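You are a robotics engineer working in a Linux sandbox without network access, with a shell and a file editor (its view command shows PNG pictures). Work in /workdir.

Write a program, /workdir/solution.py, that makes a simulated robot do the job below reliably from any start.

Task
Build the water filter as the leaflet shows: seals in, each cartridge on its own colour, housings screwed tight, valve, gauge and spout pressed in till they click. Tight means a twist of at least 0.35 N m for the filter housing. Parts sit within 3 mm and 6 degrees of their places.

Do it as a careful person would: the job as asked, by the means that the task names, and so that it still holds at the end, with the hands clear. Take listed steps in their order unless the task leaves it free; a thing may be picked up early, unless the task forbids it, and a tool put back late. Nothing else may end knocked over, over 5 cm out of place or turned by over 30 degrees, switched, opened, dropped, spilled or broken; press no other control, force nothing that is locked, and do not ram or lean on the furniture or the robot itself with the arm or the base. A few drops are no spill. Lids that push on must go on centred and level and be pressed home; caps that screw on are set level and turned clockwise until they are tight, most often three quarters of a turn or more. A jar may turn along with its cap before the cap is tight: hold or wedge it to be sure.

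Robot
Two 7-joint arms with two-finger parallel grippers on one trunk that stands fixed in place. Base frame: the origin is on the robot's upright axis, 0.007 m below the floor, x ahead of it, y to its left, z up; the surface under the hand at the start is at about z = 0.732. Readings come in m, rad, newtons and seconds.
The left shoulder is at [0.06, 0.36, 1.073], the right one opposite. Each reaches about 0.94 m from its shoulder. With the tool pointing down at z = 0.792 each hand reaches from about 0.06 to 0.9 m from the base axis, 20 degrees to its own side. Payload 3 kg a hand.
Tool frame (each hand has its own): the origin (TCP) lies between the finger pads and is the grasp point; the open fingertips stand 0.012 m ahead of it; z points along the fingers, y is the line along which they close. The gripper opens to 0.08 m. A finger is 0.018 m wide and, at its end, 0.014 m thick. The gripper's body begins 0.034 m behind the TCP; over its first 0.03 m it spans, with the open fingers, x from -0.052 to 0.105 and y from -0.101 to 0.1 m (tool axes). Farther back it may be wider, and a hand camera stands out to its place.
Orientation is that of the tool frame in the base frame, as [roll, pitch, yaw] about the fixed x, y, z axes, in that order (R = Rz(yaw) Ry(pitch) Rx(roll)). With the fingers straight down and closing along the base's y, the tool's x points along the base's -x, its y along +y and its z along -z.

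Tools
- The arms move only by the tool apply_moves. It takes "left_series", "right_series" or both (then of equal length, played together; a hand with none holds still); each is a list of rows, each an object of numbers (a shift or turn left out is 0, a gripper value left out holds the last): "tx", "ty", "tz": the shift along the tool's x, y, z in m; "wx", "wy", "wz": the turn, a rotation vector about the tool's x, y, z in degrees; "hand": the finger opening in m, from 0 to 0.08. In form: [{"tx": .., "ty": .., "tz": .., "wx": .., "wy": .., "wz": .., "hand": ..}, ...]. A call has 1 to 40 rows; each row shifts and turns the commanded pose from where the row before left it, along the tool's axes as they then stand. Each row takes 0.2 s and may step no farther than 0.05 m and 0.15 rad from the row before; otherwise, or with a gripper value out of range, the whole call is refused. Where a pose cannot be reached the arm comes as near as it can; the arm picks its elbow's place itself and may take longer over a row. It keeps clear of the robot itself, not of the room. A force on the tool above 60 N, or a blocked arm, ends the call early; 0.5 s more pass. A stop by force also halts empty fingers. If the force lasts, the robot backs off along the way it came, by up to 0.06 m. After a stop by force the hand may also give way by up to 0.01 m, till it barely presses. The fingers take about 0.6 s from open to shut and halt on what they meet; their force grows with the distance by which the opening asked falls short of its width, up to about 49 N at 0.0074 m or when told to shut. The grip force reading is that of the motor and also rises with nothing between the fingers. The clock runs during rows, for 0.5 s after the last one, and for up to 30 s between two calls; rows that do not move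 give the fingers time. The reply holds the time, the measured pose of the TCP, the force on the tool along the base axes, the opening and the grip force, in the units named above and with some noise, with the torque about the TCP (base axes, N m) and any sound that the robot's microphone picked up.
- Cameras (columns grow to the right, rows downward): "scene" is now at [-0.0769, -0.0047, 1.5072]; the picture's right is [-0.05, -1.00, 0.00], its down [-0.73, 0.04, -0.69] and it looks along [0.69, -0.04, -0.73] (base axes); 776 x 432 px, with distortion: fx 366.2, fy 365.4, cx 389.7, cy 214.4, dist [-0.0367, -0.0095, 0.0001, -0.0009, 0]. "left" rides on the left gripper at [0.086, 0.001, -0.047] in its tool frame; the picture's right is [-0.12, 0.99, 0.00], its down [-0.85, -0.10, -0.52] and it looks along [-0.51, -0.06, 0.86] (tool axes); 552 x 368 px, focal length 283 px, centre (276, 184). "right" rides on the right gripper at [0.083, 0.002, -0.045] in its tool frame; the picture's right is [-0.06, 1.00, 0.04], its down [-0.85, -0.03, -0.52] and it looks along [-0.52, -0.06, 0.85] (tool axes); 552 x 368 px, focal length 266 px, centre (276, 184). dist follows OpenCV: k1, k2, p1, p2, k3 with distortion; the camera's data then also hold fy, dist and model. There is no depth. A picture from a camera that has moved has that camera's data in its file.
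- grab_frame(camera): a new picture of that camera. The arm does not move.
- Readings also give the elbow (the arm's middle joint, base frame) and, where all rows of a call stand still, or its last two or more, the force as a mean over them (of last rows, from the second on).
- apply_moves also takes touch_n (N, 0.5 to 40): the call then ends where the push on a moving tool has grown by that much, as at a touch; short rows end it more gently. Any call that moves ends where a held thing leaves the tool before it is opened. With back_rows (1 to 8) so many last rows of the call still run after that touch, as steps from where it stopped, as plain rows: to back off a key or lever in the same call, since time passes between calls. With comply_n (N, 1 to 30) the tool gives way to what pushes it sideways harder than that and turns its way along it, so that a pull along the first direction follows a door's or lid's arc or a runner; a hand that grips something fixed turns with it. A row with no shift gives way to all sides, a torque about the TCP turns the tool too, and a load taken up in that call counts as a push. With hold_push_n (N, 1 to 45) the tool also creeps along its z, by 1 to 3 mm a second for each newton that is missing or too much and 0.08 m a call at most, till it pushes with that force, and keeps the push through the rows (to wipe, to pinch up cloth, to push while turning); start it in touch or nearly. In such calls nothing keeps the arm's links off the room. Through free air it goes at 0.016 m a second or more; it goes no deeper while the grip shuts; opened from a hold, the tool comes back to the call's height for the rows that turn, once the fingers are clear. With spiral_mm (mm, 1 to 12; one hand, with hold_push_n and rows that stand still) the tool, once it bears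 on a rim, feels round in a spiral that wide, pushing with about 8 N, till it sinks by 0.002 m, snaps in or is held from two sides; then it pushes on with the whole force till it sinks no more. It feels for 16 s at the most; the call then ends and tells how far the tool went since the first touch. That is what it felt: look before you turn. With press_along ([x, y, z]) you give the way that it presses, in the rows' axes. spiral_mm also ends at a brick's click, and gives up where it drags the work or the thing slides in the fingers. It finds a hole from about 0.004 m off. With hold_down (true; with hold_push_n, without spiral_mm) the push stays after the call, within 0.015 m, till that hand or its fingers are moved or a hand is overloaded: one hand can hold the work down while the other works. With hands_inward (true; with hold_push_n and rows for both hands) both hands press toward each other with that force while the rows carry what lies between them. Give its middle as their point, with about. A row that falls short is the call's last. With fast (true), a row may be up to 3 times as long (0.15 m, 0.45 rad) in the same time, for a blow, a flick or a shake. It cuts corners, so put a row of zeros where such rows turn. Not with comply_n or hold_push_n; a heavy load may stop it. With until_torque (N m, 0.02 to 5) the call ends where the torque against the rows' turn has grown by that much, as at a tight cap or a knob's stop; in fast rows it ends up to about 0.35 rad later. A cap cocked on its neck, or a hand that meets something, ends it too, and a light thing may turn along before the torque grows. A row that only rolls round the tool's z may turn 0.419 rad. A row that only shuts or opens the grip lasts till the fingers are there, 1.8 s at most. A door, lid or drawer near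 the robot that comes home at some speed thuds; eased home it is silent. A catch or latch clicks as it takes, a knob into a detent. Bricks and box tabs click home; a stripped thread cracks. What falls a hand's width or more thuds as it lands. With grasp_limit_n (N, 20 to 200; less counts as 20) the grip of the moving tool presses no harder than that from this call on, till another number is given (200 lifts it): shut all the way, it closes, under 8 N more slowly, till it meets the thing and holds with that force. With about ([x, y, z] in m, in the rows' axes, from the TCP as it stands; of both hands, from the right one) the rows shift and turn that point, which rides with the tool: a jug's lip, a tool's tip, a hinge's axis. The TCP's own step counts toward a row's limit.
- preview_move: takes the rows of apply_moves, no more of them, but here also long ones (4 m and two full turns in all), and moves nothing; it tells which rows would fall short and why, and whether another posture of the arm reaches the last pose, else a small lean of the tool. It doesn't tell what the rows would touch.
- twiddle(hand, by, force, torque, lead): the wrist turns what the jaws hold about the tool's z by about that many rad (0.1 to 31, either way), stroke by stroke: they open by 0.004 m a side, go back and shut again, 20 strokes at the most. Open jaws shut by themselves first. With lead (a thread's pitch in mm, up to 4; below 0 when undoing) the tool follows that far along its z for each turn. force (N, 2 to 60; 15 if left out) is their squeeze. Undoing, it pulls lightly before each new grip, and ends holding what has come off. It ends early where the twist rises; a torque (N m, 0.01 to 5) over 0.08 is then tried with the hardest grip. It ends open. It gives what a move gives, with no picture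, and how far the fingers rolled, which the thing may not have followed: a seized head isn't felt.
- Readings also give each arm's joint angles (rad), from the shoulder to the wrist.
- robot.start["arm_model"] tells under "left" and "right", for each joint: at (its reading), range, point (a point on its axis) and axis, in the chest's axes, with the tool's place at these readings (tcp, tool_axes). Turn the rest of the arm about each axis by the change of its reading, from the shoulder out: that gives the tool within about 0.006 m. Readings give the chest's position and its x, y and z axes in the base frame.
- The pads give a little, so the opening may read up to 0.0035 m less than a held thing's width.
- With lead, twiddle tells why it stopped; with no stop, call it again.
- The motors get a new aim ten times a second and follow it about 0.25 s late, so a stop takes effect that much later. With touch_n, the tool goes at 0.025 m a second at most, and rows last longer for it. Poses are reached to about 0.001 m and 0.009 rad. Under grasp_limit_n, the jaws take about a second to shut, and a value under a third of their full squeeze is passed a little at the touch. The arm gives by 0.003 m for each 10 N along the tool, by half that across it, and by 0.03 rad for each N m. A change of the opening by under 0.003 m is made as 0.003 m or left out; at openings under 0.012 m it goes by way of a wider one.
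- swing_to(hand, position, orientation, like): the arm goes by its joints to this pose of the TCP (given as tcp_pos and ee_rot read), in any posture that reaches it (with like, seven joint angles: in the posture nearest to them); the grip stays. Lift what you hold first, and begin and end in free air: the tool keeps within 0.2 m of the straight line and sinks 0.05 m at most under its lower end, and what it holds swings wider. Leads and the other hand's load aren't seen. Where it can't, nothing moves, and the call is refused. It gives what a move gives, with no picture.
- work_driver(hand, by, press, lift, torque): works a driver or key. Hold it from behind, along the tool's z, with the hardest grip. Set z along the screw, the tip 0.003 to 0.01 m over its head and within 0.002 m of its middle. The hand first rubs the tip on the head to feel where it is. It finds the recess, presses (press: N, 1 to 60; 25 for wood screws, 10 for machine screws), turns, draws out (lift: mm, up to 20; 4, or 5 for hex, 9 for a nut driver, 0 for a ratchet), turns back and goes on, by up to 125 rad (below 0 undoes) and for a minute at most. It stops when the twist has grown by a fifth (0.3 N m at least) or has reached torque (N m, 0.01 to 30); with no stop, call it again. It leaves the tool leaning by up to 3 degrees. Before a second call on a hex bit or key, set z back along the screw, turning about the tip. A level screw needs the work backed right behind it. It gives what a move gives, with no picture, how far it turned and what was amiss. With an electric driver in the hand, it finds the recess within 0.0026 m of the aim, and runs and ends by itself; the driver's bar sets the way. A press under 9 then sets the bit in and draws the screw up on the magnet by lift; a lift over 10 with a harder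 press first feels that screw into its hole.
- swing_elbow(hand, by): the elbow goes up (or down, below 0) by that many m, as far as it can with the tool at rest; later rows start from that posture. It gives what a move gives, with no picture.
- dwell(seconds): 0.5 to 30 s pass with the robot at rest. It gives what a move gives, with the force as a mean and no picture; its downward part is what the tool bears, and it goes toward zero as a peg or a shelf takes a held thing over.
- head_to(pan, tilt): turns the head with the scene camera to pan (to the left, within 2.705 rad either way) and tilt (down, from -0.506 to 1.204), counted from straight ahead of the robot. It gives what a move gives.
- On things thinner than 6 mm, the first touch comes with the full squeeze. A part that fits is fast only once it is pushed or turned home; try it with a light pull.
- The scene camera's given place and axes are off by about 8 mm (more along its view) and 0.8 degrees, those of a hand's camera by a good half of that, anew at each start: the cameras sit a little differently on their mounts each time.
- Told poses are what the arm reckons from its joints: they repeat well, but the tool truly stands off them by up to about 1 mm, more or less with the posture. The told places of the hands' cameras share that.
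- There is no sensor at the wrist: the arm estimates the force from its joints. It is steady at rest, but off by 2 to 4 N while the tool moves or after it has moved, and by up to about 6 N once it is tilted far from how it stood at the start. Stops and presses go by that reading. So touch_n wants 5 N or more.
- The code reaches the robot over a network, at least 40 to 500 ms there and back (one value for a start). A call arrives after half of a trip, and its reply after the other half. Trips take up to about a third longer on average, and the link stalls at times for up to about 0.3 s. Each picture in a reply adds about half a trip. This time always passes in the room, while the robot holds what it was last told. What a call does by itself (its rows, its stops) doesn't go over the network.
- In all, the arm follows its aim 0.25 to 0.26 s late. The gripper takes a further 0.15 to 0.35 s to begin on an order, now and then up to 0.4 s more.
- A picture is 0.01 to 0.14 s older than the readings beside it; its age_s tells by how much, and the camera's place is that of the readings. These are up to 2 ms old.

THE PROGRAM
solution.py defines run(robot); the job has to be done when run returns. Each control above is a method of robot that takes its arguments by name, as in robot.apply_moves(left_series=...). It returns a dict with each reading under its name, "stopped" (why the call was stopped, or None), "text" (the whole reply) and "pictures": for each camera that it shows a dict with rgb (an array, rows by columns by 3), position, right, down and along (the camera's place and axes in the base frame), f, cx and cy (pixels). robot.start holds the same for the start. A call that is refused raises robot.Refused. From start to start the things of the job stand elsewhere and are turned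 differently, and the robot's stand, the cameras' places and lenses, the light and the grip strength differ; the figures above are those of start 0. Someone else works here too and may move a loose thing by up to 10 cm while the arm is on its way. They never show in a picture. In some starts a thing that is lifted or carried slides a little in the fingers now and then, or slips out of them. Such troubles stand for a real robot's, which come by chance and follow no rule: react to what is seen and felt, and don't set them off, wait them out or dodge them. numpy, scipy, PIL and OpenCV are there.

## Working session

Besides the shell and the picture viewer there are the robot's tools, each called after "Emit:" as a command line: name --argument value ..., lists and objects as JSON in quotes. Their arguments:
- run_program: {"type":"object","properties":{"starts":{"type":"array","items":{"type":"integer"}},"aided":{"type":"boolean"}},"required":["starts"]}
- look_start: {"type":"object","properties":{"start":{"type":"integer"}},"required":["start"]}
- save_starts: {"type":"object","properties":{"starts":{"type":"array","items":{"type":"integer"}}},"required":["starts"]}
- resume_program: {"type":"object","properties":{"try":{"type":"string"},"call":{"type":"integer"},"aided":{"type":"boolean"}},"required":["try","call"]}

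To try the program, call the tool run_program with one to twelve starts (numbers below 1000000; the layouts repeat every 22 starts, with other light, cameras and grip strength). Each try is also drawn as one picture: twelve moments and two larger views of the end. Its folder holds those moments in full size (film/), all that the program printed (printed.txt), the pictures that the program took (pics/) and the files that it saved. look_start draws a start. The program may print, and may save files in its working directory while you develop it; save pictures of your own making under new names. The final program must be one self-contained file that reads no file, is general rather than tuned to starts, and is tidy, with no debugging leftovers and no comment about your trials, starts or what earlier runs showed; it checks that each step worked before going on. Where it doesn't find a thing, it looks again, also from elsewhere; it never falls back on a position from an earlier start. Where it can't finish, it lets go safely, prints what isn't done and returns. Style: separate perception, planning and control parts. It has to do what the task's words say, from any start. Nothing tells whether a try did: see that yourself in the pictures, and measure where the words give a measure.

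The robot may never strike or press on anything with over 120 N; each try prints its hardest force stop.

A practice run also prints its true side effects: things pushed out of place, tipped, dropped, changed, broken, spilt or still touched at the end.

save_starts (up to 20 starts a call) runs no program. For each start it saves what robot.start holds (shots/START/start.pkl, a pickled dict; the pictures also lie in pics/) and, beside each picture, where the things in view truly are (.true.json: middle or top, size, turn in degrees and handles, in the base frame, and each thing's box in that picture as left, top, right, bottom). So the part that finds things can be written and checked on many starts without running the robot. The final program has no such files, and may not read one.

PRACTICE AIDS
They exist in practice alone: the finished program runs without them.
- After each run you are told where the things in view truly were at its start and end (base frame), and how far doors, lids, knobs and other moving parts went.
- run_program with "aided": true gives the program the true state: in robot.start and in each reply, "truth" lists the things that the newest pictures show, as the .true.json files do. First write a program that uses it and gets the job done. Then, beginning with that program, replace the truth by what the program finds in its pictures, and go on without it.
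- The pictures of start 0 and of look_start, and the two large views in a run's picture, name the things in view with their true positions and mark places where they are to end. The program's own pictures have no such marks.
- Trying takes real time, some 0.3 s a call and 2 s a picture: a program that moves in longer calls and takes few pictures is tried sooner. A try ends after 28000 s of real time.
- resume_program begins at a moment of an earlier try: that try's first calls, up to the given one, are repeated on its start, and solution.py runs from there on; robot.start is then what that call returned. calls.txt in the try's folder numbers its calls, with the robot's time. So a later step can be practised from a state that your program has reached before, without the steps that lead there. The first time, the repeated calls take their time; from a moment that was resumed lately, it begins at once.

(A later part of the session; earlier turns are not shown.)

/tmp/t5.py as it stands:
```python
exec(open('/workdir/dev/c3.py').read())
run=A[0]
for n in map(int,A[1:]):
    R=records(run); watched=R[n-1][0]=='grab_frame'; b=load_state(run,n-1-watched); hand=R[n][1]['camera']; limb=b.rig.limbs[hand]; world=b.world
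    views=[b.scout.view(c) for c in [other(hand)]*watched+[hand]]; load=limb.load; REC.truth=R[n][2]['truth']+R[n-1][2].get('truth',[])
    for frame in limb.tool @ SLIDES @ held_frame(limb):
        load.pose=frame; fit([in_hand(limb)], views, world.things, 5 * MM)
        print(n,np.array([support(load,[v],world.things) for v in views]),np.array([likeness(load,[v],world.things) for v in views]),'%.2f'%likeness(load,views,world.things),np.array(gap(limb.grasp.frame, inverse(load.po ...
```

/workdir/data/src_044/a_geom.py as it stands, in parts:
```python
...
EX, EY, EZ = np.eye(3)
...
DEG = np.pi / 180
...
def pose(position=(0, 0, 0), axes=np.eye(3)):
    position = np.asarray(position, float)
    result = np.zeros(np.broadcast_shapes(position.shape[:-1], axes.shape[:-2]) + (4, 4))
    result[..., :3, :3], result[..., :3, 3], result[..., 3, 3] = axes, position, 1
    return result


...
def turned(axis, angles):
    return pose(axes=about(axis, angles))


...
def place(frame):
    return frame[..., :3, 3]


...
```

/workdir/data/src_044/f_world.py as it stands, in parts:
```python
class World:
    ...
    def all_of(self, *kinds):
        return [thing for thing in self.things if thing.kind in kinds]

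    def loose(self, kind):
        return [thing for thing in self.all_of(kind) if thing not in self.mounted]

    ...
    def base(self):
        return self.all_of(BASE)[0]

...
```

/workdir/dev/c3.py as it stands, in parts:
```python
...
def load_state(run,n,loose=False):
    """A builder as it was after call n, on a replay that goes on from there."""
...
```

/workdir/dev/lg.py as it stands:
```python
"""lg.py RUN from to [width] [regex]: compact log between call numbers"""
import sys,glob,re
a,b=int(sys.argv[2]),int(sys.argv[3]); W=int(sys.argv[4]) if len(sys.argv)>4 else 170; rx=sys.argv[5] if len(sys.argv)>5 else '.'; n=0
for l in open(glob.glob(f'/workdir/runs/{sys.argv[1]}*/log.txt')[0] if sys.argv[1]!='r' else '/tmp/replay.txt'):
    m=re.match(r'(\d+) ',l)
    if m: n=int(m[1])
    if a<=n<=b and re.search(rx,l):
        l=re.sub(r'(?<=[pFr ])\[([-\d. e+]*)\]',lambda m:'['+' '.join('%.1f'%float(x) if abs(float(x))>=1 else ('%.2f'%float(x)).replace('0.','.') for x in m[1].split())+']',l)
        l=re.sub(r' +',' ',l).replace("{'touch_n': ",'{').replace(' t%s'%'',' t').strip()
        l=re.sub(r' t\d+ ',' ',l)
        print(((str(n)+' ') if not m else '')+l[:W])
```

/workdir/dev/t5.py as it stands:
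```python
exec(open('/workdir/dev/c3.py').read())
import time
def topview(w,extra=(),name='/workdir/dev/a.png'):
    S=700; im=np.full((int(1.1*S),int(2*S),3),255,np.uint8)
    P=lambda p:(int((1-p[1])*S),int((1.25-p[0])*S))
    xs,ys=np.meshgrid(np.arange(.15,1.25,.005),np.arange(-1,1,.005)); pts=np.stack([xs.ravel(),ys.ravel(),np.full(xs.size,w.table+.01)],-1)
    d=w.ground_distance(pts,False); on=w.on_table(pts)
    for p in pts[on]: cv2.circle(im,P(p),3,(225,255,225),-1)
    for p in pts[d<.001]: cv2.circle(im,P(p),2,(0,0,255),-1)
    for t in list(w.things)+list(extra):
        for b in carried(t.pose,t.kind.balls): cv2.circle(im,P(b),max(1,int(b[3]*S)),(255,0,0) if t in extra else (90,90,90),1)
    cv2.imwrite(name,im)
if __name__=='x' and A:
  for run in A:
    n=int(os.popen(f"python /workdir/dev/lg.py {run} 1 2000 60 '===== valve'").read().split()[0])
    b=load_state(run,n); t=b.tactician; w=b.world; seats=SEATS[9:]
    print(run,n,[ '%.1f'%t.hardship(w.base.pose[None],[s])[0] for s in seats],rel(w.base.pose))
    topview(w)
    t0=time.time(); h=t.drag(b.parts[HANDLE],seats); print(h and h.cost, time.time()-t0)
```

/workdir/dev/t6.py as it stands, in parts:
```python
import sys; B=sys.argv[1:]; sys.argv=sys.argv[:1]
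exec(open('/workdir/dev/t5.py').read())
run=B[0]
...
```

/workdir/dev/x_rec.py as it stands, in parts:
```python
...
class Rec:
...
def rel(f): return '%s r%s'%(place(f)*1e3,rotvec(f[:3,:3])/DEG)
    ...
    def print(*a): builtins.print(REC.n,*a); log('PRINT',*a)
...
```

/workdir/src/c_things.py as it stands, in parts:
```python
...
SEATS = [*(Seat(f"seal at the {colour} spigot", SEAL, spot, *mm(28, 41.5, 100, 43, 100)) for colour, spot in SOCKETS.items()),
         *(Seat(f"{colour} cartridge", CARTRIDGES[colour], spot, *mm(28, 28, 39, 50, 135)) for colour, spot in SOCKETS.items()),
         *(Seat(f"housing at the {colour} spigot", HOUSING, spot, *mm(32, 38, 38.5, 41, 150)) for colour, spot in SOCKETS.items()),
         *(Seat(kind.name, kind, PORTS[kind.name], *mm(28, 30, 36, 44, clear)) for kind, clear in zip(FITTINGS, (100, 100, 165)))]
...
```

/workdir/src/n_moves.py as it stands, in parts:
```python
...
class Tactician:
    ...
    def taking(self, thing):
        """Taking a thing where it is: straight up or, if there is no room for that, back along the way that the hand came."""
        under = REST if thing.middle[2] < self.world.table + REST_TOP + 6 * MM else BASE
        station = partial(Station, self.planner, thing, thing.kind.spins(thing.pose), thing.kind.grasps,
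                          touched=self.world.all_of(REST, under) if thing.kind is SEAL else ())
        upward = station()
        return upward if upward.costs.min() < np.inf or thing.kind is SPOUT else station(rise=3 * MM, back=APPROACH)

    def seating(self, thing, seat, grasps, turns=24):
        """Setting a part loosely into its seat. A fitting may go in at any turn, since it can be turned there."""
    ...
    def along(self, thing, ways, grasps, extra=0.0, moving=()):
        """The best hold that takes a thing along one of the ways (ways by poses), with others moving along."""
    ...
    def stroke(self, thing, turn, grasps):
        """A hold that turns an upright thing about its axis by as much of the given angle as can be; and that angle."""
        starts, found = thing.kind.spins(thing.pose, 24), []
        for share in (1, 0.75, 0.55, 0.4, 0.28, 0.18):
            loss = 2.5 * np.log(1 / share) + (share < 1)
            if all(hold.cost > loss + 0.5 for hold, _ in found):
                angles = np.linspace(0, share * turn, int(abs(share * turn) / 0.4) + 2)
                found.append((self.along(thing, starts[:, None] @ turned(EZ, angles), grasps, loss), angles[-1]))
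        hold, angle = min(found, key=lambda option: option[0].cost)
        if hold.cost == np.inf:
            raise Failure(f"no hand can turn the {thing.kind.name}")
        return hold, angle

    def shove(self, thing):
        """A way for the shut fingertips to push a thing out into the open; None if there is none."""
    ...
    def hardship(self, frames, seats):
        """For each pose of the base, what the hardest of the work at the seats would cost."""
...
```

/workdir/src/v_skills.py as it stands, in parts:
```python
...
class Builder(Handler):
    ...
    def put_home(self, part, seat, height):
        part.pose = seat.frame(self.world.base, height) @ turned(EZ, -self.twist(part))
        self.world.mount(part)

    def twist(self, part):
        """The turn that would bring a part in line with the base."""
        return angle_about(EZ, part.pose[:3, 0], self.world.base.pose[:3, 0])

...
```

```bash
cd /workdir && cat > dev/t9.py <<'E'
exec(open('/workdir/dev/t5.py').read().replace("if __name__=='x' and A:","if 0:"))
run,n,si=A[0],int(A[1]),int(A[2]); seat=SEATS[si]; k=seat.kind
b=load_state(run,n); t=b.tactician; w=b.world; th=(w.loose(k)+w.all_of(k))[0]
topview(w,[th])
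def summ(st):
    d={}
    for i,g in enumerate(st.grasps):
        for h in (0,1):
            c=st.costs[h,:,i].min()
            if c<np.inf: key=('lr'[h],round(g.width*1e3),round(g.tilt/DEG)); d[key]=min(d.get(key,99),c)
    return ' '.join('%s%d/%d:%.1f'%(*k,v) for k,v in sorted(d.items()))
print('take',summ(t.taking(th))); print('seat',summ(t.seating(th,seat,k.grasps)))
print('hard',t.hardship(w.base.pose[None],[seat]))
if len(A)>3:
    s=t.shove(th); print('shove',s and (s.cost,np.round(place(s.tools),3)))
E
export OMP_NUM_THREADS=1; python dev/t9.py 046_start111 222 9 s; python dev/lg.py 046_start111 165 171 200
```

```text
take 
seat l18/20:2.1 l18/30:3.5 l18/42:2.2 l18/54:3.2 l18/66:3.5 l31/20:5.9 l31/30:6.1 l31/42:5.7 l31/54:4.7 l31/66:6.0 l33/10:3.6 l33/20:1.4 l33/30:1.3 l33/42:1.3 l33/54:0.9 l33/66:2.0 l34/20:1.4 l34/30:1.7 l34/42:1.7 l34/54:1.5 l34/66:2.6 r18/20:1.5 r18/30:3.3 r18/42:1.4 r18/54:1.8 r18/66:3.2 r31/20:3.8 r31/30:4.0 r31/42:6.1 r31/54:5.8 r31/66:6.4 r33/10:3.3 r33/20:0.9 r33/30:1.0 r33/42:1.5 r33/54:1.1 r33/66:2.3 r34/20:1.2 r34/30:1.6 r34/42:1.8 r34/54:1.6 r34/66:2.9
hard [4.15]
shove None
165 pic right
165 found valve 0.52 [524.8 -201.1 725.4]
165 found valve 0.52 [524.8 -201.1 725.4]
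165 relocate valve moved [-.02 -.35 .00] 0.2deg TE [.25 -.53 -1.4] yaw 16.0 tilt 90
165 pick [None, None]
166 r grip 0 p[561.0 -141.8 830.2] F[-2.3 -.40 -.20] T[-0.04 -0.26 0.07] w0.0
167 r swing p[567.4 -182.8 862.9] F[-.50 .10 -.10] T[-0.14 -0.03 0.05] w0.0 q[ 0.03 0.34 0.34 2.22 -0.49 0.68 -2.63]
168 r swing p[530.2 -246.0 796.2] F[-1.2 -.50 .40] T[-0.02 -0.07 0.07] w0.0 q[-0.04 0.38 0.23 2.43 -0.24 0.36 -2.72]
169 r rows2 {8.0} p[530.5 -246.2 736.4] F[-.40 -.70 .40] T[ 0.14 -0.02 0.04] w0.0
170 r rows1 {8.0} p[530.9 -216.5 736.6] F[.60 -1.3 .60] T[ 0.02 -0.04 -0.02] w0.0
171 r rows2 p[531.7 -216.0 796.8] F[-.50 -.80 .40] T[-0.07 0.11 -0.04] w0.0
171 PRINT valve: no valve can be taken as it lies
```

View /workdir/dev/a.png

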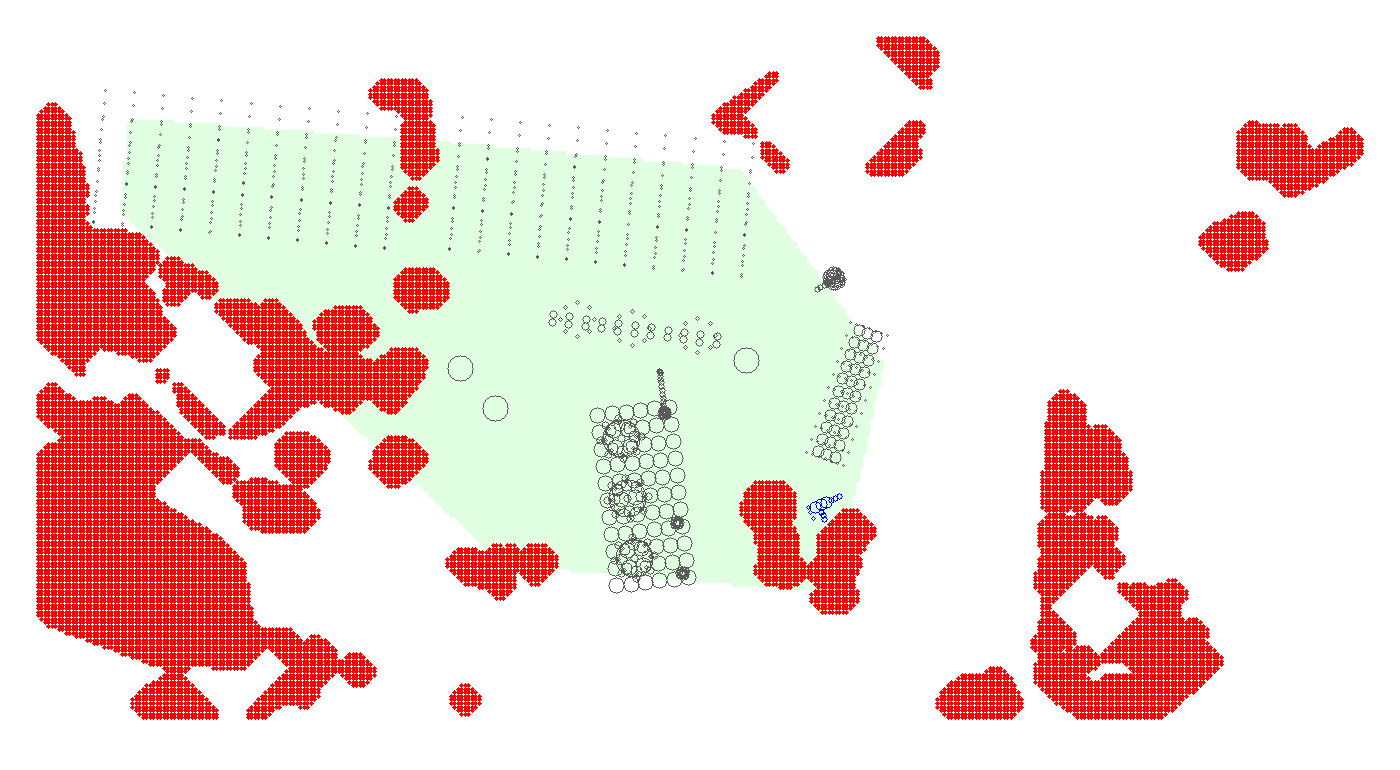

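```bash
cd /workdir && export OMP_NUM_THREADS=1; python dev/t9.py 046_start116 371 9; cp dev/a.png dev/b.png;  python dev/t9.py 046_start115 419 9; python -c "
import cv2,numpy as np
a=cv2.imread('dev/a.png');b=cv2.imread('dev/b.png');cv2.imwrite('dev/a.png',np.hstack([b[50:700,300:1200],a[50:700,300:1200]]))"
```

```text
take r10/78:1.6 r10/90:1.4 r10/105:3.4 r33/54:4.2 r33/66:2.0 r33/78:1.6 r33/90:1.1 r33/105:0.9 r33/120:2.7
seat l18/20:1.2 l18/30:1.5 l18/42:4.8 l18/54:3.7 l18/66:5.9 l31/20:5.7 l31/30:5.8 l31/42:6.8 l31/54:6.2 l31/66:11.5 l33/10:3.4 l33/20:1.0 l33/30:0.7 l33/42:1.8 l33/54:2.0 l33/66:6.8 l34/20:1.3 l34/30:1.7 l34/42:2.5 l34/54:2.0 l34/66:7.5 r18/20:3.3 r18/30:3.4 r18/42:4.6 r18/54:3.6 r18/66:6.2 r31/20:5.7 r31/30:5.7 r31/42:6.6 r31/54:6.2 r31/66:10.2 r33/10:3.3 r33/20:0.9 r33/30:0.8 r33/42:1.6 r33/54:1.6 r33/66:7.1 r34/20:1.2 r34/30:1.7 r34/42:2.3 r34/54:1.9 r34/66:7.8
hard [7.8]
take l10/78:2.0 l33/78:0.9 l33/90:5.8 r10/78:2.2 r10/90:3.3 r33/78:1.6 r33/90:6.1
seat l18/20:1.1 l18/30:0.8 l18/42:3.9 l18/54:6.4 l31/20:3.6 l31/30:3.2 l31/42:5.8 l31/54:7.0 l33/10:3.3 l33/20:0.8 l33/30:1.4 l33/42:1.9 l33/54:3.6 l34/20:1.2 l34/30:1.8 l34/42:1.6 l34/54:5.9 r18/20:1.3 r18/30:2.1 r18/42:0.9 r18/54:4.2 r18/66:3.2 r31/20:6.0 r31/30:6.2 r31/42:6.2 r31/54:7.3 r31/66:6.7 r33/10:4.1 r33/20:3.4 r33/30:3.7 r33/42:4.4 r33/54:4.8 r33/66:4.1 r34/20:4.4 r34/30:4.2 r34/42:5.0 r34/66:5.5
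hard [4.93]
```

View /workdir/dev/a.png

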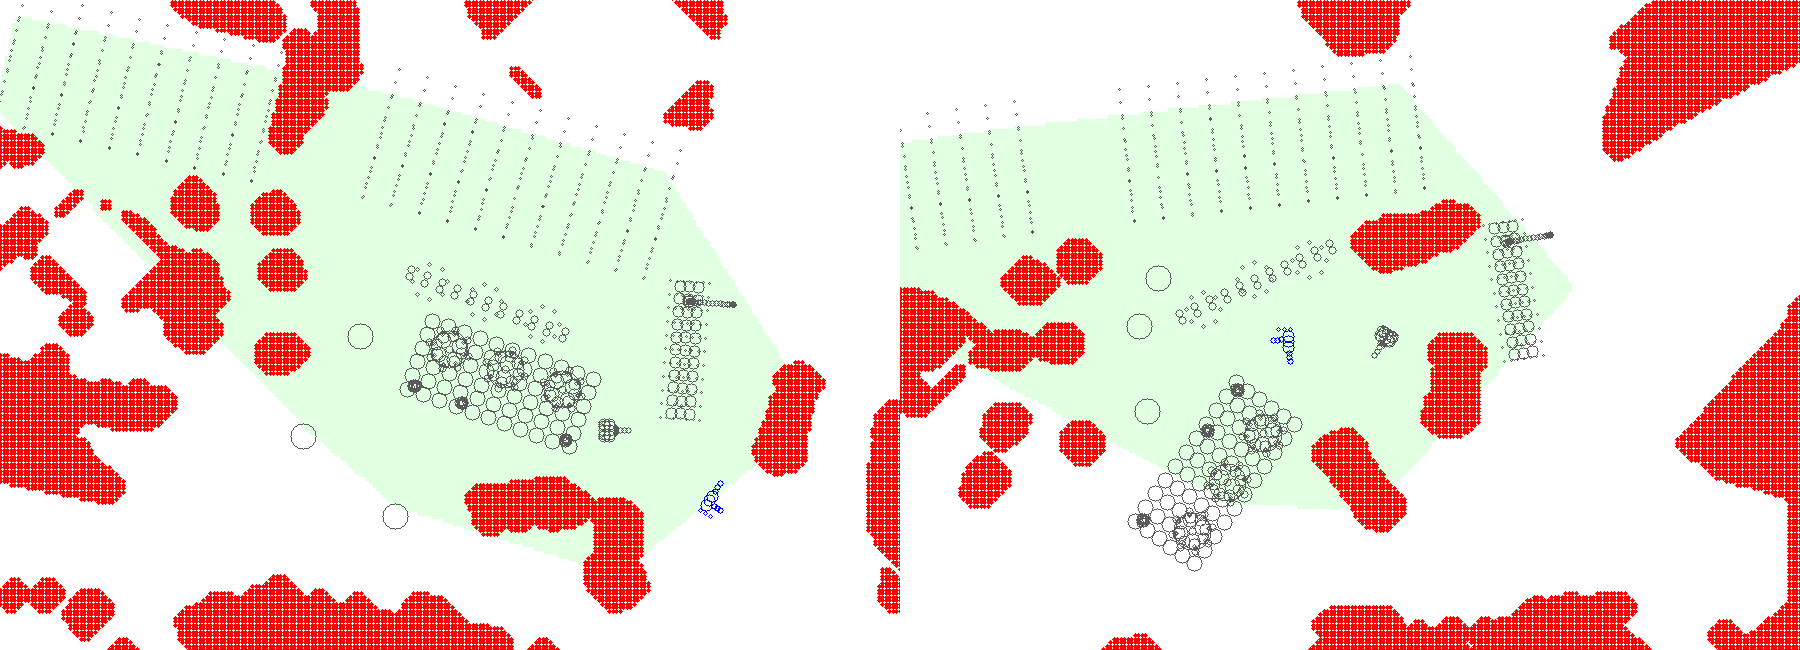

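```bash
cd /workdir && export OMP_NUM_THREADS=1; cat > dev/t10.py <<'E'
exec(open('/workdir/dev/t9.py').read())
tw=b.twist(th); print(tw/DEG, rel(w.base.pose))
b.put_home(th,seat,seat.loose)
P=th.pose
for a in range(0,360,15):
    th.pose=P@turned(EZ,a*DEG)
    out=[]
    for turn in (0.01,.25,.5,-.25,-.5):
        h=t.along(th,(th.pose@turned(EZ,np.linspace(0,turn,3)))[None],k.grasps); out.append('%s%d/%d:%.1f'%(h.hand[0],h.grasp.width*1e3,round(h.grasp.tilt/DEG),h.cost) if h.cost<99 else '-')
    print(a,out)
E
python dev/t10.py 046_start90 354 9
```

```text
take l18/20:1.3 l18/30:0.7 l18/42:2.9 l33/54:4.3 l33/66:3.3 l34/20:4.0 l34/30:3.0 r33/54:3.1 r33/66:2.1 r34/20:3.7 r34/30:1.8 r34/54:2.3 r34/66:2.3
seat l18/20:3.3 l18/30:3.2 l18/42:4.8 l18/54:5.9 l18/66:5.9 l31/20:4.3 l31/30:5.9 l31/42:7.7 l31/54:8.2 l31/66:8.1 l33/10:4.5 l33/20:3.7 l33/30:3.8 l33/42:3.4 l33/54:4.2 l33/66:4.2 l34/20:3.5 l34/30:3.1 l34/42:4.1 l34/54:6.2 l34/66:6.4 r18/20:4.8 r18/30:3.5 r18/42:4.5 r18/54:5.1 r18/66:3.8 r31/20:6.4 r31/30:6.1 r31/42:6.4 r31/54:6.9 r31/66:6.9 r33/20:3.5 r33/30:2.8 r33/42:2.3 r33/54:3.2 r33/66:3.0 r34/20:4.6 r34/30:2.1 r34/42:2.7 r34/54:5.1 r34/66:4.7
hard [inf]
148.60098893653003 [537.14 202.98 734.4 ] r[   0.     -0.   -104.88]
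0 ['l18/30:0.9', 'l18/20:2.1', '-', 'l18/20:2.8', '-']
15 ['l18/20:1.8', 'l18/20:2.6', '-', 'l18/20:2.0', '-']
30 ['l18/20:2.4', '-', '-', 'l18/20:2.7', '-']
45 ['-', '-', '-', '-', '-']
60 ['r18/30:1.5', 'l32/30:3.7', 'l18/42:5.9', '-', '-']
75 ['r18/30:0.8', 'r18/66:2.6', '-', 'l32/30:3.5', '-']
90 ['r18/66:1.7', 'l33/30:2.7', '-', 'r18/66:2.7', 'l18/42:5.0']
105 ['l33/20:2.6', 'l33/30:3.4', '-', 'l33/30:2.9', '-']
120 ['l32/30:2.5', 'l32/20:2.9', '-', 'l33/30:3.6', '-']
135 ['l32/20:2.4', 'r32/30:3.3', '-', 'l32/20:3.0', '-']
150 ['r33/30:2.0', 'r33/30:2.9', '-', 'r32/30:3.3', '-']
165 ['r33/30:1.3', 'r33/30:2.3', 'l33/78:8.9', 'r33/30:3.0', '-']
180 ['l18/30:0.9', 'l18/20:2.1', '-', 'r33/30:2.3', 'l33/42:5.7']
195 ['r32/30:1.8', 'l18/20:2.6', 'l30/42:7.9', 'l18/20:2.0', '-']
210 ['r32/66:2.3', 'r30/30:5.4', '-', 'l18/20:2.7', '-']
225 ['l32/20:2.1', 'l30/20:3.9', '-', 'r30/30:5.5', 'l30/42:7.2']
240 ['l32/20:1.5', 'l32/20:2.0', 'l18/42:5.9', 'l30/20:4.0', '-']
255 ['r18/30:0.8', 'l33/20:2.3', '-', 'l32/20:2.1', '-']
270 ['l33/20:0.9', 'l33/20:1.7', '-', 'l33/20:2.4', 'l18/42:5.0']
285 ['l33/20:1.4', 'l33/20:2.4', '-', 'l33/20:1.8', '-']
300 ['l32/30:1.7', 'l32/20:3.0', '-', 'l33/20:2.5', '-']
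315 ['r32/30:1.7', 'r32/66:4.1', '-', 'l32/20:3.1', 'l30/42:8.3']
330 ['r33/30:2.0', 'r33/66:4.9', '-', 'r32/66:4.4', '-']
345 ['r33/30:1.4', 'l18/20:2.7', '-', 'r33/66:5.5', '-']
```

View /workdir/dev/a.png

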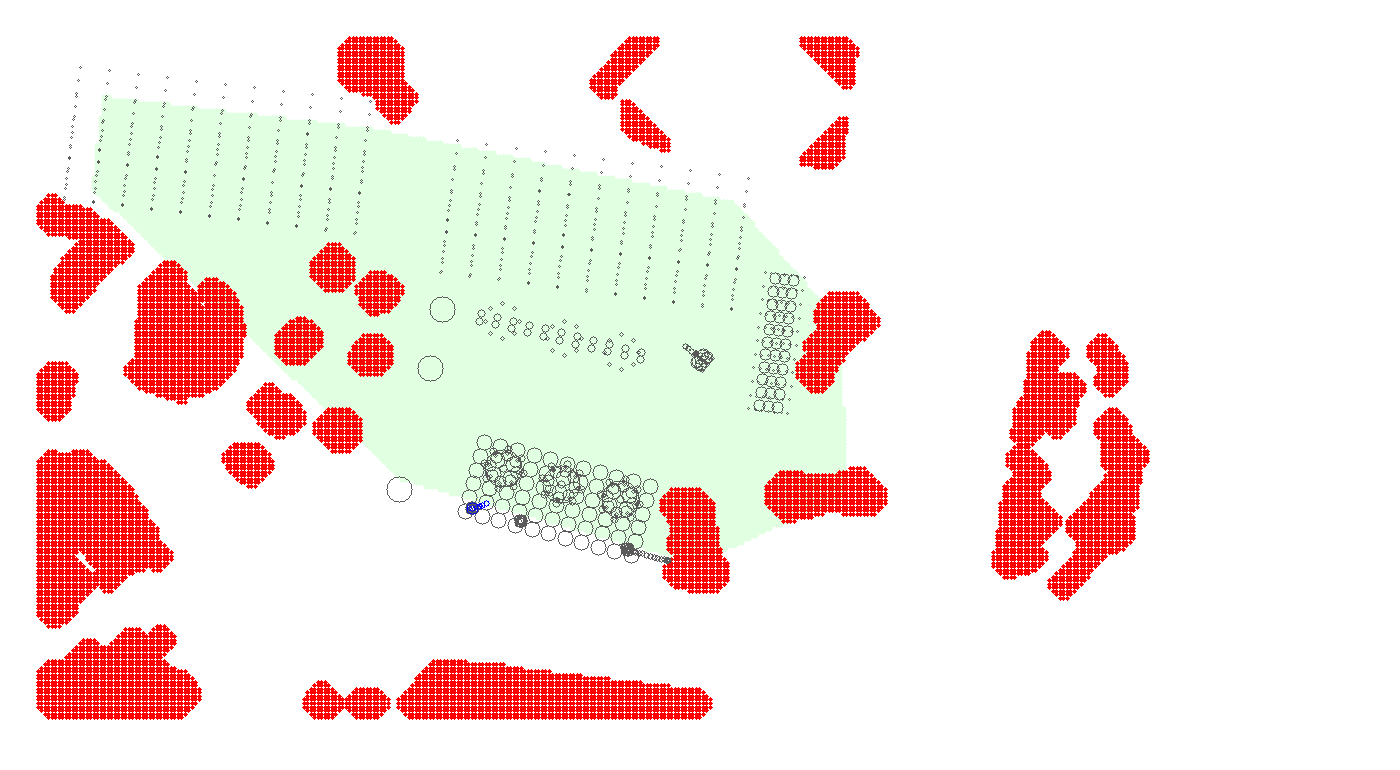

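```bash
cd /workdir && sed -i 's/for share in (1, 0.75, 0.55, 0.4, 0.28, 0.18):/for share in (1, 0.75, 0.55, 0.4, 0.28, 0.18, 0.12, 0.07):/' src/n_moves.py && grep -n "for share in" src/n_moves.py && cp -r src data/src_047 && python dev/build.py dev/x_rec.py && python -c "import runpy; runpy.run_path('solution.py')" && python dev/lint.py | tail -12; df -h /workdir | tail -1; du -sh runs
```

```text
160:        for share in (1, 0.75, 0.55, 0.4, 0.28, 0.18, 0.12, 0.07):
2909 lines
unused local line step
unused local circle_base points
unused local make_reachable kinds
arity 435 self.limits.mean(1)
arity 1925 self.standing_cost(base, ways[:, 3:], 6 * MM, 30 * MM, self.world.mounted).mean(1)
arity 1872 self.standing_cost(thing, moved, pressed, 5 * MM).mean(1)
arity 910 self.balanced.mean(-1)
arity 1199 green.reshape(marks.shape[:-1]).mean(-1)
arity 1374 balls[:, 3].mean()
arity 1396 kind.mark.balls()[:, :3].mean(0)
arity 1873 aside.mean(1)
[]
/dev/vda        252G   11G   71G  13% /
8.7G	runs
```

Emit:
run_program --starts '[137,138,142,143,144,146,147,153]' --aided true

```text
start 137: the program ran to its end; ended at 1613 s after 843 calls; force stops 0; side effects: none; picture: runs/047_start137/film.png
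truly, at the start (base frame, m): filter base middle [0.561, 0.062, 0.756], turned -170.0 degrees; red seal middle [0.737, 0.138, 0.747], turned 30.0 degrees; white sediment cartridge middle [0.78, 0.203, 0.781], turned -83.0 degrees; red seal middle [0.779, 0.065, 0.747], turned -174.0 degrees; black carbon cartridge middle [0.59, 0.218, 0.781], turned 123.0 degrees; red seal middle [0.807, -0.013, 0.747], turned -158.0 degrees; orange mineral cartridge middle [0.712, 0.23, 0.781], turned -135.0 degrees; filter housing middle [0.492, -0.086, 0.76], turned 124.0 degrees; filter housing middle [0.627, -0.221, 0.76], turned 88.0 degrees; filter housing middle [0.841, -0.17, 0.76], turned -164.0 degrees; inlet valve middle [0.769, -0.406, 0.739], turned 29.0 degrees; pressure gauge middle [0.676, -0.111, 0.744], turned 132.0 degrees; swan neck spout middle [0.838, -0.324, 0.814], turned -81.0 degrees; fittings block middle [0.764, -0.305, 0.742], turned -81.0 degrees; cardamom cup middle [0.546, 0.311, 0.748], turned -23.0 degrees; chilli cup middle [0.687, 0.339, 0.748], turned -29.0 degrees
truly, at the end (base frame, m): filter base middle [0.555, 0.061, 0.756], turned -172.0 degrees; white sediment cartridge middle [0.643, 0.052, 0.809], turned -100.0 degrees; black carbon cartridge middle [0.558, 0.04, 0.809], turned 96.0 degrees; orange mineral cartridge middle [0.473, 0.028, 0.809], turned -171.0 degrees; filter housing middle [0.558, 0.04, 0.827], turned -11.0 degrees; filter housing middle [0.473, 0.027, 0.827], turned 9.0 degrees; filter housing middle [0.643, 0.052, 0.827], turned -137.0 degrees; inlet valve middle [0.67, 0.123, 0.786], turned -173.0 degrees; pressure gauge middle [0.591, 0.111, 0.781], turned -172.0 degrees; swan neck spout middle [0.407,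 0.084, 0.837], turned -171.0 degrees
214 seal at the orange spigot: the seal does not go down
594 valve: the valve is not where it was
843 The water filter is built.
843 real 2903 cpu 388 mem 666

start 138: the program ran to its end; ended at 1459 s after 759 calls; force stops 0; side effects: none; picture: runs/047_start138/film.png
truly, at the start (base frame, m): filter base middle [0.626, -0.111, 0.743], turned -108.0 degrees; red seal middle [0.776, -0.044, 0.734], turned -35.0 degrees; white sediment cartridge middle [0.697, 0.056, 0.768], turned 111.0 degrees; red seal middle [0.747, -0.122, 0.734], turned -28.0 degrees; black carbon cartridge middle [0.44, 0.007, 0.768], turned -37.0 degrees; red seal middle [0.716, -0.204, 0.734], turned 145.0 degrees; orange mineral cartridge middle [0.554, 0.138, 0.768], turned -153.0 degrees; filter housing middle [0.393, -0.31, 0.746], turned -90.0 degrees; filter housing middle [0.455, -0.171, 0.746], turned 5.0 degrees; filter housing middle [0.583, -0.555, 0.746], turned -104.0 degrees; inlet valve middle [0.658, -0.318, 0.726], turned -95.0 degrees; pressure gauge middle [0.562, -0.319, 0.731], turned -73.0 degrees; swan neck spout middle [0.745, -0.441, 0.801], turned -94.0 degrees; cardamom cup middle [0.673, 0.175, 0.735], turned -42.0 degrees; seal rest middle [0.744, -0.126, 0.725], turned -112.0 degrees; chilli cup middle [0.789, 0.17, 0.735], turned -82.0 degrees
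truly, at the end (base frame, m): filter base middle [0.625, -0.108, 0.743], turned -108.0 degrees; red seal middle [0.621, -0.197, 0.748], turned 20.0 degrees; white sediment cartridge middle [0.672, -0.032, 0.796], turned 114.0 degrees; red seal middle [0.647, -0.115, 0.748], turned 40.0 degrees; black carbon cartridge middle [0.646, -0.114, 0.796], turned -65.0 degrees; orange mineral cartridge middle [0.621, -0.196, 0.796], turned 169.0 degrees; filter housing middle [0.62, -0.196, 0.814], turned -99.0 degrees; filter housing middle [0.646, -0.115, 0.814], turned -134.0 degrees; filter housing middle [0.672, -0.033, 0.814], turned 20.0 degrees; inlet valve middle [0.62, 0.022, 0.772], turned -108.0 degrees; pressure gauge middle [0.596, -0.054, 0.768], turned -107.0 degrees; swan neck spout middle [0.54, -0.231, 0.824], turned -108.0 degrees
241 housing at the black spigot: the housing met something on its way down
759 The water filter is built.
759 real 2610 cpu 354 mem 667

start 142: the program ran to its end; ended at 1271 s after 693 calls; force stops 0; side effects: none; picture: runs/047_start142/film.png
truly, at the start (base frame, m): filter base middle [0.588, 0.013, 0.742], turned -14.0 degrees; red seal middle [0.77, 0.212, 0.733], turned -155.0 degrees; white sediment cartridge middle [0.536, 0.223, 0.767], turned 165.0 degrees; red seal middle [0.773, 0.124, 0.733], turned -152.0 degrees; black carbon cartridge middle [0.858, -0.146, 0.767], turned 41.0 degrees; red seal middle [0.786, 0.039, 0.733], turned -11.0 degrees; orange mineral cartridge middle [0.7, 0.267, 0.767], turned 149.0 degrees; filter housing middle [0.776, -0.13, 0.746], turned -9.0 degrees; filter housing middle [0.949, -0.208, 0.746], turned -105.0 degrees; filter housing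 middle [0.697, 0.155, 0.781], turned 175.0 degrees; inlet valve middle [0.714, -0.232, 0.725], turned 167.0 degrees; pressure gauge middle [0.639, -0.155, 0.73], turned 174.0 degrees; swan neck spout middle [0.834, -0.305, 0.8], turned -74.0 degrees; fittings block middle [0.758, -0.295, 0.728], turned -74.0 degrees; cardamom cup middle [0.619, 0.353, 0.734], turned 11.0 degrees; dried ginger cup middle [0.54, 0.469, 0.734], turned 172.0 degrees
truly, at the end (base frame, m): filter base middle [0.582, 0.008, 0.742], turned -18.0 degrees; white sediment cartridge middle [0.506, 0.056, 0.795], turned 140.0 degrees; red seal middle [0.671, 0.001, 0.747], turned -96.0 degrees; black carbon cartridge middle [0.589, 0.029, 0.795], turned -166.0 degrees; orange mineral cartridge middle [0.671, 0.002, 0.795], turned 120.0 degrees; filter housing middle [0.507, 0.056, 0.813], turned 72.0 degrees; filter housing middle [0.589, 0.029, 0.813], turned -175.0 degrees; filter housing middle [0.67, 0.002, 0.813], turned 159.0 degrees; inlet valve middle [0.451, 0.005, 0.772], turned -19.0 degrees; pressure gauge middle [0.527, -0.02, 0.767], turned -18.0 degrees; swan neck spout middle [0.703, -0.079, 0.823], turned -18.0 degrees
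693 The water filter is built.
693 real 2474 cpu 292 mem 663

start 143: the program ran to its end; ended at 1419 s after 686 calls; force stops 0; side effects: none; picture: runs/047_start143/film.png
truly, at the start (base frame, m): filter base middle [0.531, 0.077, 0.742], turned -12.0 degrees; red seal middle [0.753, 0.214, 0.733], turned 3.0 degrees; white sediment cartridge middle [0.799, 0.107, 0.767], turned -126.0 degrees; red seal middle [0.732, 0.138, 0.733], turned -43.0 degrees; black carbon cartridge middle [0.71, -0.115, 0.767], turned 96.0 degrees; red seal middle [0.713, 0.048, 0.733], turned -172.0 degrees; orange mineral cartridge middle [0.725, 0.329, 0.767], turned 117.0 degrees; filter housing middle [0.508, -0.11, 0.746], turned 108.0 degrees; filter housing middle [0.526, 0.294, 0.781], turned 175.0 degrees; filter housing middle [0.868, -0.174, 0.746], turned 32.0 degrees; inlet valve middle [0.523, -0.045, 0.725], turned -160.0 degrees; pressure gauge middle [0.78, -0.185, 0.735], turned -39.0 degrees; swan neck spout middle [0.682, -0.29, 0.8], turned -125.0 degrees; seal rest middle [0.733, 0.132, 0.724], turned -106.0 degrees; fittings block middle [0.643, -0.224, 0.728], turned -125.0 degrees; turmeric cup middle [0.715, 0.403, 0.734], turned -164.0 degrees
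truly, at the end (base frame, m): filter base middle [0.53, 0.077, 0.742], turned -12.0 degrees; red seal middle [0.619, 0.082, 0.747], turned -77.0 degrees; white sediment cartridge middle [0.45, 0.117, 0.795], turned 44.0 degrees; black carbon cartridge middle [0.534, 0.099, 0.795], turned 121.0 degrees; orange mineral cartridge middle [0.618, 0.083, 0.795], turned 96.0 degrees; filter housing middle [0.45, 0.116, 0.813], turned 136.0 degrees; filter housing middle [0.619, 0.082, 0.813], turned 141.0 degrees; filter housing middle [0.534, 0.099, 0.813], turned 149.0 degrees; inlet valve middle [0.401, 0.059, 0.772], turned -11.0 degrees; pressure gauge middle [0.479, 0.043, 0.767], turned -10.0 degrees; swan neck spout middle [0.661, 0.006, 0.823], turned -11.0 degrees
686 The water filter is built.
686 real 2642 cpu 296 mem 666

start 144: the program ran to its end; ended at 1432 s after 702 calls; force stops 0; side effects: none; picture: runs/047_start144/film.png
truly, at the start (base frame, m): filter base middle [0.449, -0.042, 0.759], turned -93.0 degrees; red seal middle [0.801, 0.113, 0.75], turned -12.0 degrees; white sediment cartridge middle [0.604, 0.183, 0.784], turned -81.0 degrees; red seal middle [0.762, 0.03, 0.75], turned -13.0 degrees; black carbon cartridge middle [0.771, -0.267, 0.784], turned -88.0 degrees; red seal middle [0.725, -0.038, 0.75], turned 144.0 degrees; orange mineral cartridge middle [0.67, 0.09, 0.784], turned 166.0 degrees; filter housing middle [0.49, -0.325, 0.762], turned -129.0 degrees; filter housing middle [0.672, -0.233, 0.762], turned -170.0 degrees; filter housing middle [0.718, 0.19, 0.798], turned -176.0 degrees; inlet valve middle [0.659, -0.095, 0.741], turned -103.0 degrees; pressure gauge middle [0.557, -0.273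, 0.746], turned -140.0 degrees; swan neck spout middle [0.735, -0.445, 0.816], turned -90.0 degrees; cardamom cup middle [0.574, 0.275, 0.751], turned 44.0 degrees; mustard seed cup middle [0.608, 0.391, 0.751], turned -73.0 degrees; chilli cup middle [0.733, 0.275, 0.751], turned -10.0 degrees
truly, at the end (base frame, m): filter base middle [0.446, -0.042, 0.759], turned -93.0 degrees; red seal middle [0.463, -0.13, 0.764], turned 135.0 degrees; white sediment cartridge middle [0.473, 0.042, 0.812], turned -93.0 degrees; black carbon cartridge middle [0.468, -0.043, 0.812], turned -57.0 degrees; red seal middle [0.468, -0.044, 0.764], turned 46.0 degrees; orange mineral cartridge middle [0.463, -0.13, 0.812], turned 133.0 degrees; filter housing middle [0.468, -0.044, 0.83], turned -60.0 degrees; filter housing middle [0.473, 0.042, 0.83], turned -80.0 degrees; filter housing middle [0.463, -0.13, 0.83], turned 139.0 degrees; inlet valve middle [0.409, 0.082, 0.788], turned -93.0 degrees; pressure gauge middle [0.404, 0.003, 0.784], turned -93.0 degrees; swan neck spout middle [0.394, -0.183, 0.84], turned -93.0 degrees
702 The water filter is built.
702 real 2621 cpu 283 mem 663

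start 146: the program ran to its end; ended at 1436 s after 742 calls; force stops 0; side effects: none; picture: runs/047_start146/film.png
truly, at the start (base frame, m): filter base middle [0.495, -0.025, 0.76], turned -55.0 degrees; red seal middle [0.762, 0.092, 0.751], turned -174.0 degrees; white sediment cartridge middle [0.647, 0.204, 0.785], turned -59.0 degrees; red seal middle [0.777, 0.003, 0.751], turned 18.0 degrees; black carbon cartridge middle [0.745, 0.171, 0.785], turned 155.0 degrees; red seal middle [0.797, -0.083, 0.751], turned -145.0 degrees; orange mineral cartridge middle [0.597, -0.238, 0.785], turned -178.0 degrees; filter housing middle [0.523, 0.199, 0.799], turned 174.0 degrees; filter housing middle [0.687, -0.185, 0.763], turned -9.0 degrees; filter housing middle [0.663, -0.448, 0.763], turned -151.0 degrees; inlet valve middle [0.778, -0.2, 0.743], turned 67.0 degrees; pressure gauge middle [0.48, -0.26, 0.748], turned 2.0 degrees; swan neck spout middle [0.792, -0.353, 0.818], turned -92.0 degrees; dried ginger cup middle [0.479, 0.456, 0.752], turned 145.0 degrees; mustard seed cup middle [0.61, 0.449, 0.752], turned -117.0 degrees; fittings block middle [0.723, -0.32, 0.746], turned -92.0 degrees
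truly, at the end (base frame, m): filter base middle [0.544, -0.036, 0.76], turned -69.0 degrees; red seal middle [0.595, -0.108, 0.765], turned 49.0 degrees; white sediment cartridge middle [0.534, 0.052, 0.813], turned -84.0 degrees; black carbon cartridge middle [0.565, -0.028, 0.813], turned 116.0 degrees; orange mineral cartridge middle [0.596, -0.109, 0.813], turned -172.0 degrees; filter housing middle [0.596, -0.109, 0.831], turned 122.0 degrees; filter housing middle [0.534, 0.052, 0.831], turned -1.0 degrees; filter housing middle [0.565, -0.028, 0.831], turned -128.0 degrees; inlet valve middle [0.459, 0.063, 0.789], turned -68.0 degrees; pressure gauge middle [0.488, -0.012, 0.785], turned -69.0 degrees; swan neck spout middle [0.552, -0.186, 0.841], turned -73.0 degrees
742 The water filter is built.
742 real 2749 cpu 374 mem 670

start 147: the program ran to its end; ended at 1189 s after 640 calls; force stops 0; side effects: none; picture: runs/047_start147/film.png
truly, at the start (base frame, m): filter base middle [0.543, 0.058, 0.754], turned 18.0 degrees; red seal middle [0.742, 0.064, 0.745], turned -33.0 degrees; white sediment cartridge middle [0.586, 0.277, 0.779], turned -166.0 degrees; red seal middle [0.745, -0.012, 0.745], turned -165.0 degrees; black carbon cartridge middle [0.561, 0.192, 0.779], turned 76.0 degrees; red seal middle [0.744, -0.105, 0.745], turned -167.0 degrees; orange mineral cartridge middle [0.686, 0.246, 0.779], turned -83.0 degrees; filter housing middle [0.595, -0.102, 0.757], turned 99.0 degrees; filter housing middle [0.461, -0.284, 0.757], turned 48.0 degrees; filter housing middle [0.739, -0.196, 0.757], turned 73.0 degrees; inlet valve middle [0.678, -0.364, 0.737], turned 42.0 degrees; pressure gauge middle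 [0.568, -0.202, 0.742], turned -44.0 degrees; swan neck spout middle [0.767, -0.318, 0.812], turned -93.0 degrees; fittings block middle [0.698, -0.284, 0.74], turned -93.0 degrees; cardamom cup middle [0.54, 0.336, 0.746], turned -1.0 degrees; chilli cup middle [0.629, 0.366, 0.746], turned 7.0 degrees
truly, at the end (base frame, m): filter base middle [0.542, 0.057, 0.754], turned 17.0 degrees; white sediment cartridge middle [0.453, 0.053, 0.807], turned 163.0 degrees; black carbon cartridge middle [0.535, 0.078, 0.807], turned 63.0 degrees; red seal middle [0.617, 0.103, 0.759], turned -89.0 degrees; orange mineral cartridge middle [0.617, 0.104, 0.807], turned -111.0 degrees; filter housing middle [0.453, 0.053, 0.825], turned -179.0 degrees; filter housing middle [0.617, 0.104, 0.825], turned -154.0 degrees; filter housing middle [0.535, 0.078, 0.825], turned -144.0 degrees; inlet valve middle [0.438, -0.021, 0.783], turned 17.0 degrees; pressure gauge middle [0.514, 0.002, 0.779], turned 18.0 degrees; swan neck spout middle [0.691, 0.058, 0.835], turned 17.0 degrees
640 The water filter is built.
640 real 2326 cpu 282 mem 664

start 153: the program ran to its end; ended at 1161 s after 629 calls; force stops 0; side effects: none; picture: runs/047_start153/film.png
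truly, at the start (base frame, m): filter base middle [0.429, 0.058, 0.75], turned 79.0 degrees; red seal middle [0.747, 0.113, 0.741], turned 165.0 degrees; white sediment cartridge middle [0.659, 0.273, 0.775], turned 3.0 degrees; red seal middle [0.748, 0.031, 0.741], turned 17.0 degrees; black carbon cartridge middle [0.536, 0.274, 0.775], turned -173.0 degrees; red seal middle [0.74, -0.055, 0.741], turned -167.0 degrees; orange mineral cartridge middle [0.756, 0.233, 0.775], turned 49.0 degrees; filter housing middle [0.603, 0.144, 0.753], turned -155.0 degrees; filter housing middle [0.391, -0.2, 0.753], turned -55.0 degrees; filter housing middle [0.59, 0.025, 0.753], turned 41.0 degrees; inlet valve middle [0.506, -0.331, 0.732], turned -65.0 degrees; pressure gauge middle [0.548, -0.171, 0.737], turned -173.0 degrees; swan neck spout middle [0.774, -0.233, 0.807], turned -112.0 degrees; cardamom cup middle [0.555, 0.348, 0.742], turned 55.0 degrees; mustard seed cup middle [0.519, 0.434, 0.742], turned -68.0 degrees; fittings block middle [0.72, -0.178, 0.736], turned -112.0 degrees
truly, at the end (base frame, m): filter base middle [0.423, 0.059, 0.75], turned 78.0 degrees; white sediment cartridge middle [0.384, -0.022, 0.803], turned -38.0 degrees; red seal middle [0.418, 0.147, 0.755], turned -137.0 degrees; black carbon cartridge middle [0.4, 0.063, 0.803], turned -179.0 degrees; orange mineral cartridge middle [0.418, 0.147, 0.803], turned -117.0 degrees; filter housing middle [0.384, -0.021, 0.821], turned -138.0 degrees; filter housing middle [0.401, 0.063, 0.821], turned -93.0 degrees; filter housing middle [0.418, 0.147, 0.821], turned -95.0 degrees; inlet valve middle [0.441, -0.07, 0.779], turned 77.0 degrees; pressure gauge middle [0.457, 0.008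, 0.775], turned 79.0 degrees; swan neck spout middle [0.494, 0.19, 0.831], turned 79.0 degrees
629 The water filter is built.
629 real 2207 cpu 245 mem 660
```

```bash
cd /workdir; ls runs/047_start146; n=$(python dev/lg.py 047_start146 1 2000 60 '===== spout' | awk '{print $1}' | head -1); python dev/lg.py 047_start146 $n 2000 190 | grep -v " pic \| swing " | tail -48
```

```text
calls.txt
film
film.png
log.txt
pics
printed.txt
rec.pkl
solution.py
states.pkl
671 refresh base moved [.17 .10 .00] 0.0deg sup 0.81 like 0.59 TE [-1.3 .14 .75] yaw -69.0 tilt 0
671 refresh gauge moved [.12 .07 .40] 0.5deg sup 0.74 like 0.86 [-43.1 -44.2 28.4] r[-.41 .23 -.00] TE [-.78 -.35 -.15] yaw -69.0 tilt 0
671 ===== spout
678 found spout 0.14 [794.1 -361.4 816.7]
678 found spout 0.14 [793.5 -361.1 816.7]
678 relocate spout moved [.41 -.02 .00] 0.3deg TE [-1.4 .48 .10] yaw -92.0 tilt 3
678 pick ['right tilt 0 w9 cost 1.7', None]
679 r grip 27 p[798.0 -223.3 941.6] F[-2.0 -.10 -2.6] T[-0.08 -0.19 -0.03] w27.3
682 refresh spout moved [-.08 -.60 .00] 0.1deg sup 0.18 like 0.47 TE [-1.3 1.1 .10] yaw -92.0 tilt 3
683 r rows5 {8.0} p[794.7 -328.6 868.3] F[-.70 -1.6 -.50] T[ 0.14 -0.06 -0.02] w27.3
684 r grip 0 p[794.6 -328.5 868.2] F[-.70 -1.4 -.40] T[ 0.14 -0.08 -0.02] w9.0
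685 r rows5 p[793.9 -328.4 937.9] F[-.70 -.80 -2.8] T[ 0.12 -0.04 -0.11] w9.0
699 refresh base moved [-1.3 -.96 .00] 0.7deg sup 0.59 like 0.70 TE [.05 1.1 .75] yaw -69.0 tilt 0
699 load slid [.28 .06 -.09] r[-.07 .04 .05] in base [113.4 -43.4 165.1] r[-.02 .07 -.29] sup [.33 .41 .15 .70 .66 .61] d [.28 .23 .20] TE [-1.0 .29 -1.0] yaw -69.0 tilt 1 | base 6 0.9 0.75] yaw
700 r rows4 {12.0} p[545.1 -160.8 910.5] F[.00 -.80 -.70] T[ 0.14 -0.01 0.02] w9.0
708 refresh base moved [-.26 .46 .00] 0.2deg sup 0.54 like 0.59 TE [-.60 .44 .75] yaw -69.0 tilt 0
708 load slid [-.40 -.00 -.69] r[.05 -.08 .36] in base [116.7 -43.7 49.4] r[.15 -.16 -.15] sup [.12 .38 .17 .68 .49 .65] d [.32 .29 .20] TE [-.05 .93 -1.4] yaw -69.0 tilt 1 | base 6 0.55 0.75] y
709 r rows2 {12.0} p[544.4 -159.6 910.5] F[1.3 -2.2 -3.9] T[ 0.3 0.17 -0.08] w9.0
715 refresh base moved [.08 -.07 .00] 0.1deg sup 0.57 like 0.78 TE [-.74 .62 .75] yaw -69.0 tilt 0
715 load slid [-.05 -.05 .29] r[.01 -.25 .04] in base [115.7 -44.1 49.1] r[.12 -.43 -.19] sup [.40 .32 .18 .48 .77 .63] d [.29 .31 .20] TE [-.31 .95 -1.3] yaw -69.0 tilt 1 | base 9 0.67 0.75] ya
716 r rows11 {8.0} p[544.3 -159.5 893.8] F[.00 -.30 -.60] T[ 0.09 -0.03 0.09] w9.0
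717 r grip 17 p[544.6 -159.4 894.0] F[-.40 -2.0 -.30] T[ 0.29 -0.06 -0.03] w17.0
718 r rows2 p[544.8 -159.2 953.6] F[.90 -1.2 -3.4] T[ 0.29 0.07 -0.19] w17.0
722 refresh base moved [.25 .52 .00] 0.1deg sup 0.73 like 0.77 TE [-1.1 .15 .75] yaw -69.0 tilt 0
722 refresh spout moved [1.1 1.1 -.00] 4.1deg sup 0.34 like 0.61 [115.2 -44.5 29.9] r[.34 -.18 3.9] TE [-1.4 -.22 -.95] yaw -69.0 tilt 0
722 stroke -0.07 of -0.07 right tilt 0 w9 cost 0.2
723 r grip 17 p[556.2 -130.9 1008.2] F[-.20 -1.2 -2.5] T[ 0.07 -0.01 -0.16] w17.0
726 refresh base moved [-.13 -.47 .00] 0.1deg sup 0.66 like 0.81 TE [-.91 .63 .75] yaw -69.0 tilt 0
727 r rows5 {8.0} p[544.9 -159.4 891.9] F[2.0 .00 .60] T[-0.01 0.18 0. ] w17.0
728 r grip 0 p[544.9 -159.4 892.0] F[1.5 -.10 .50] T[ 0.03 0.08 -0.01] w9.0
729 r rows6 p[545.1 -159.4 893.1] F[.10 .60 -2.1] T[ 0.03 0.02 -0.02] w9.0
730 r rows1 p[545.1 -159.4 891.7] F[.80 .50 3.0] T[0. 0.13 0.01] w9.0
731 r rows1 p[546.3 -159.0 891.6] F[-1.4 .00 8.7] T[-0.07 0.1 -0.02] w9.0
732 r rows1 p[544.8 -159.6 890.6] F[.80 .20 8.8] T[-0.01 -0.04 -0.05] w9.0 ['heard: snap']
733 r rows1 p[544.9 -159.6 890.6] F[-.40 1.1 -2.2] T[ 0.05 -0.17 -0.07] w9.0
734 r grip 17 p[545.0 -159.6 890.5] F[.60 .70 -1.9] T[ 0.04 0.1 -0.08] w17.0
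735 r rows2 p[545.5 -159.5 949.6] F[.30 .70 -3.0] T[ 0.08 -0.02 -0.03] w17.0
738 refresh base moved [.80 .07 .00] 0.2deg sup 0.74 like 0.78 TE [-1.7 .55 .75] yaw -69.0 tilt 0
738 refresh spout moved [.36 -.32 .00] 1.1deg sup 0.34 like 0.64 [115.1 -43.7 28.1] r[.66 .18 1.1] TE [-3.1 .01 .04] yaw -73.0 tilt 0
742 PRINT The water filter is built.
742 PRINT real 2749 cpu 374 mem 670
```

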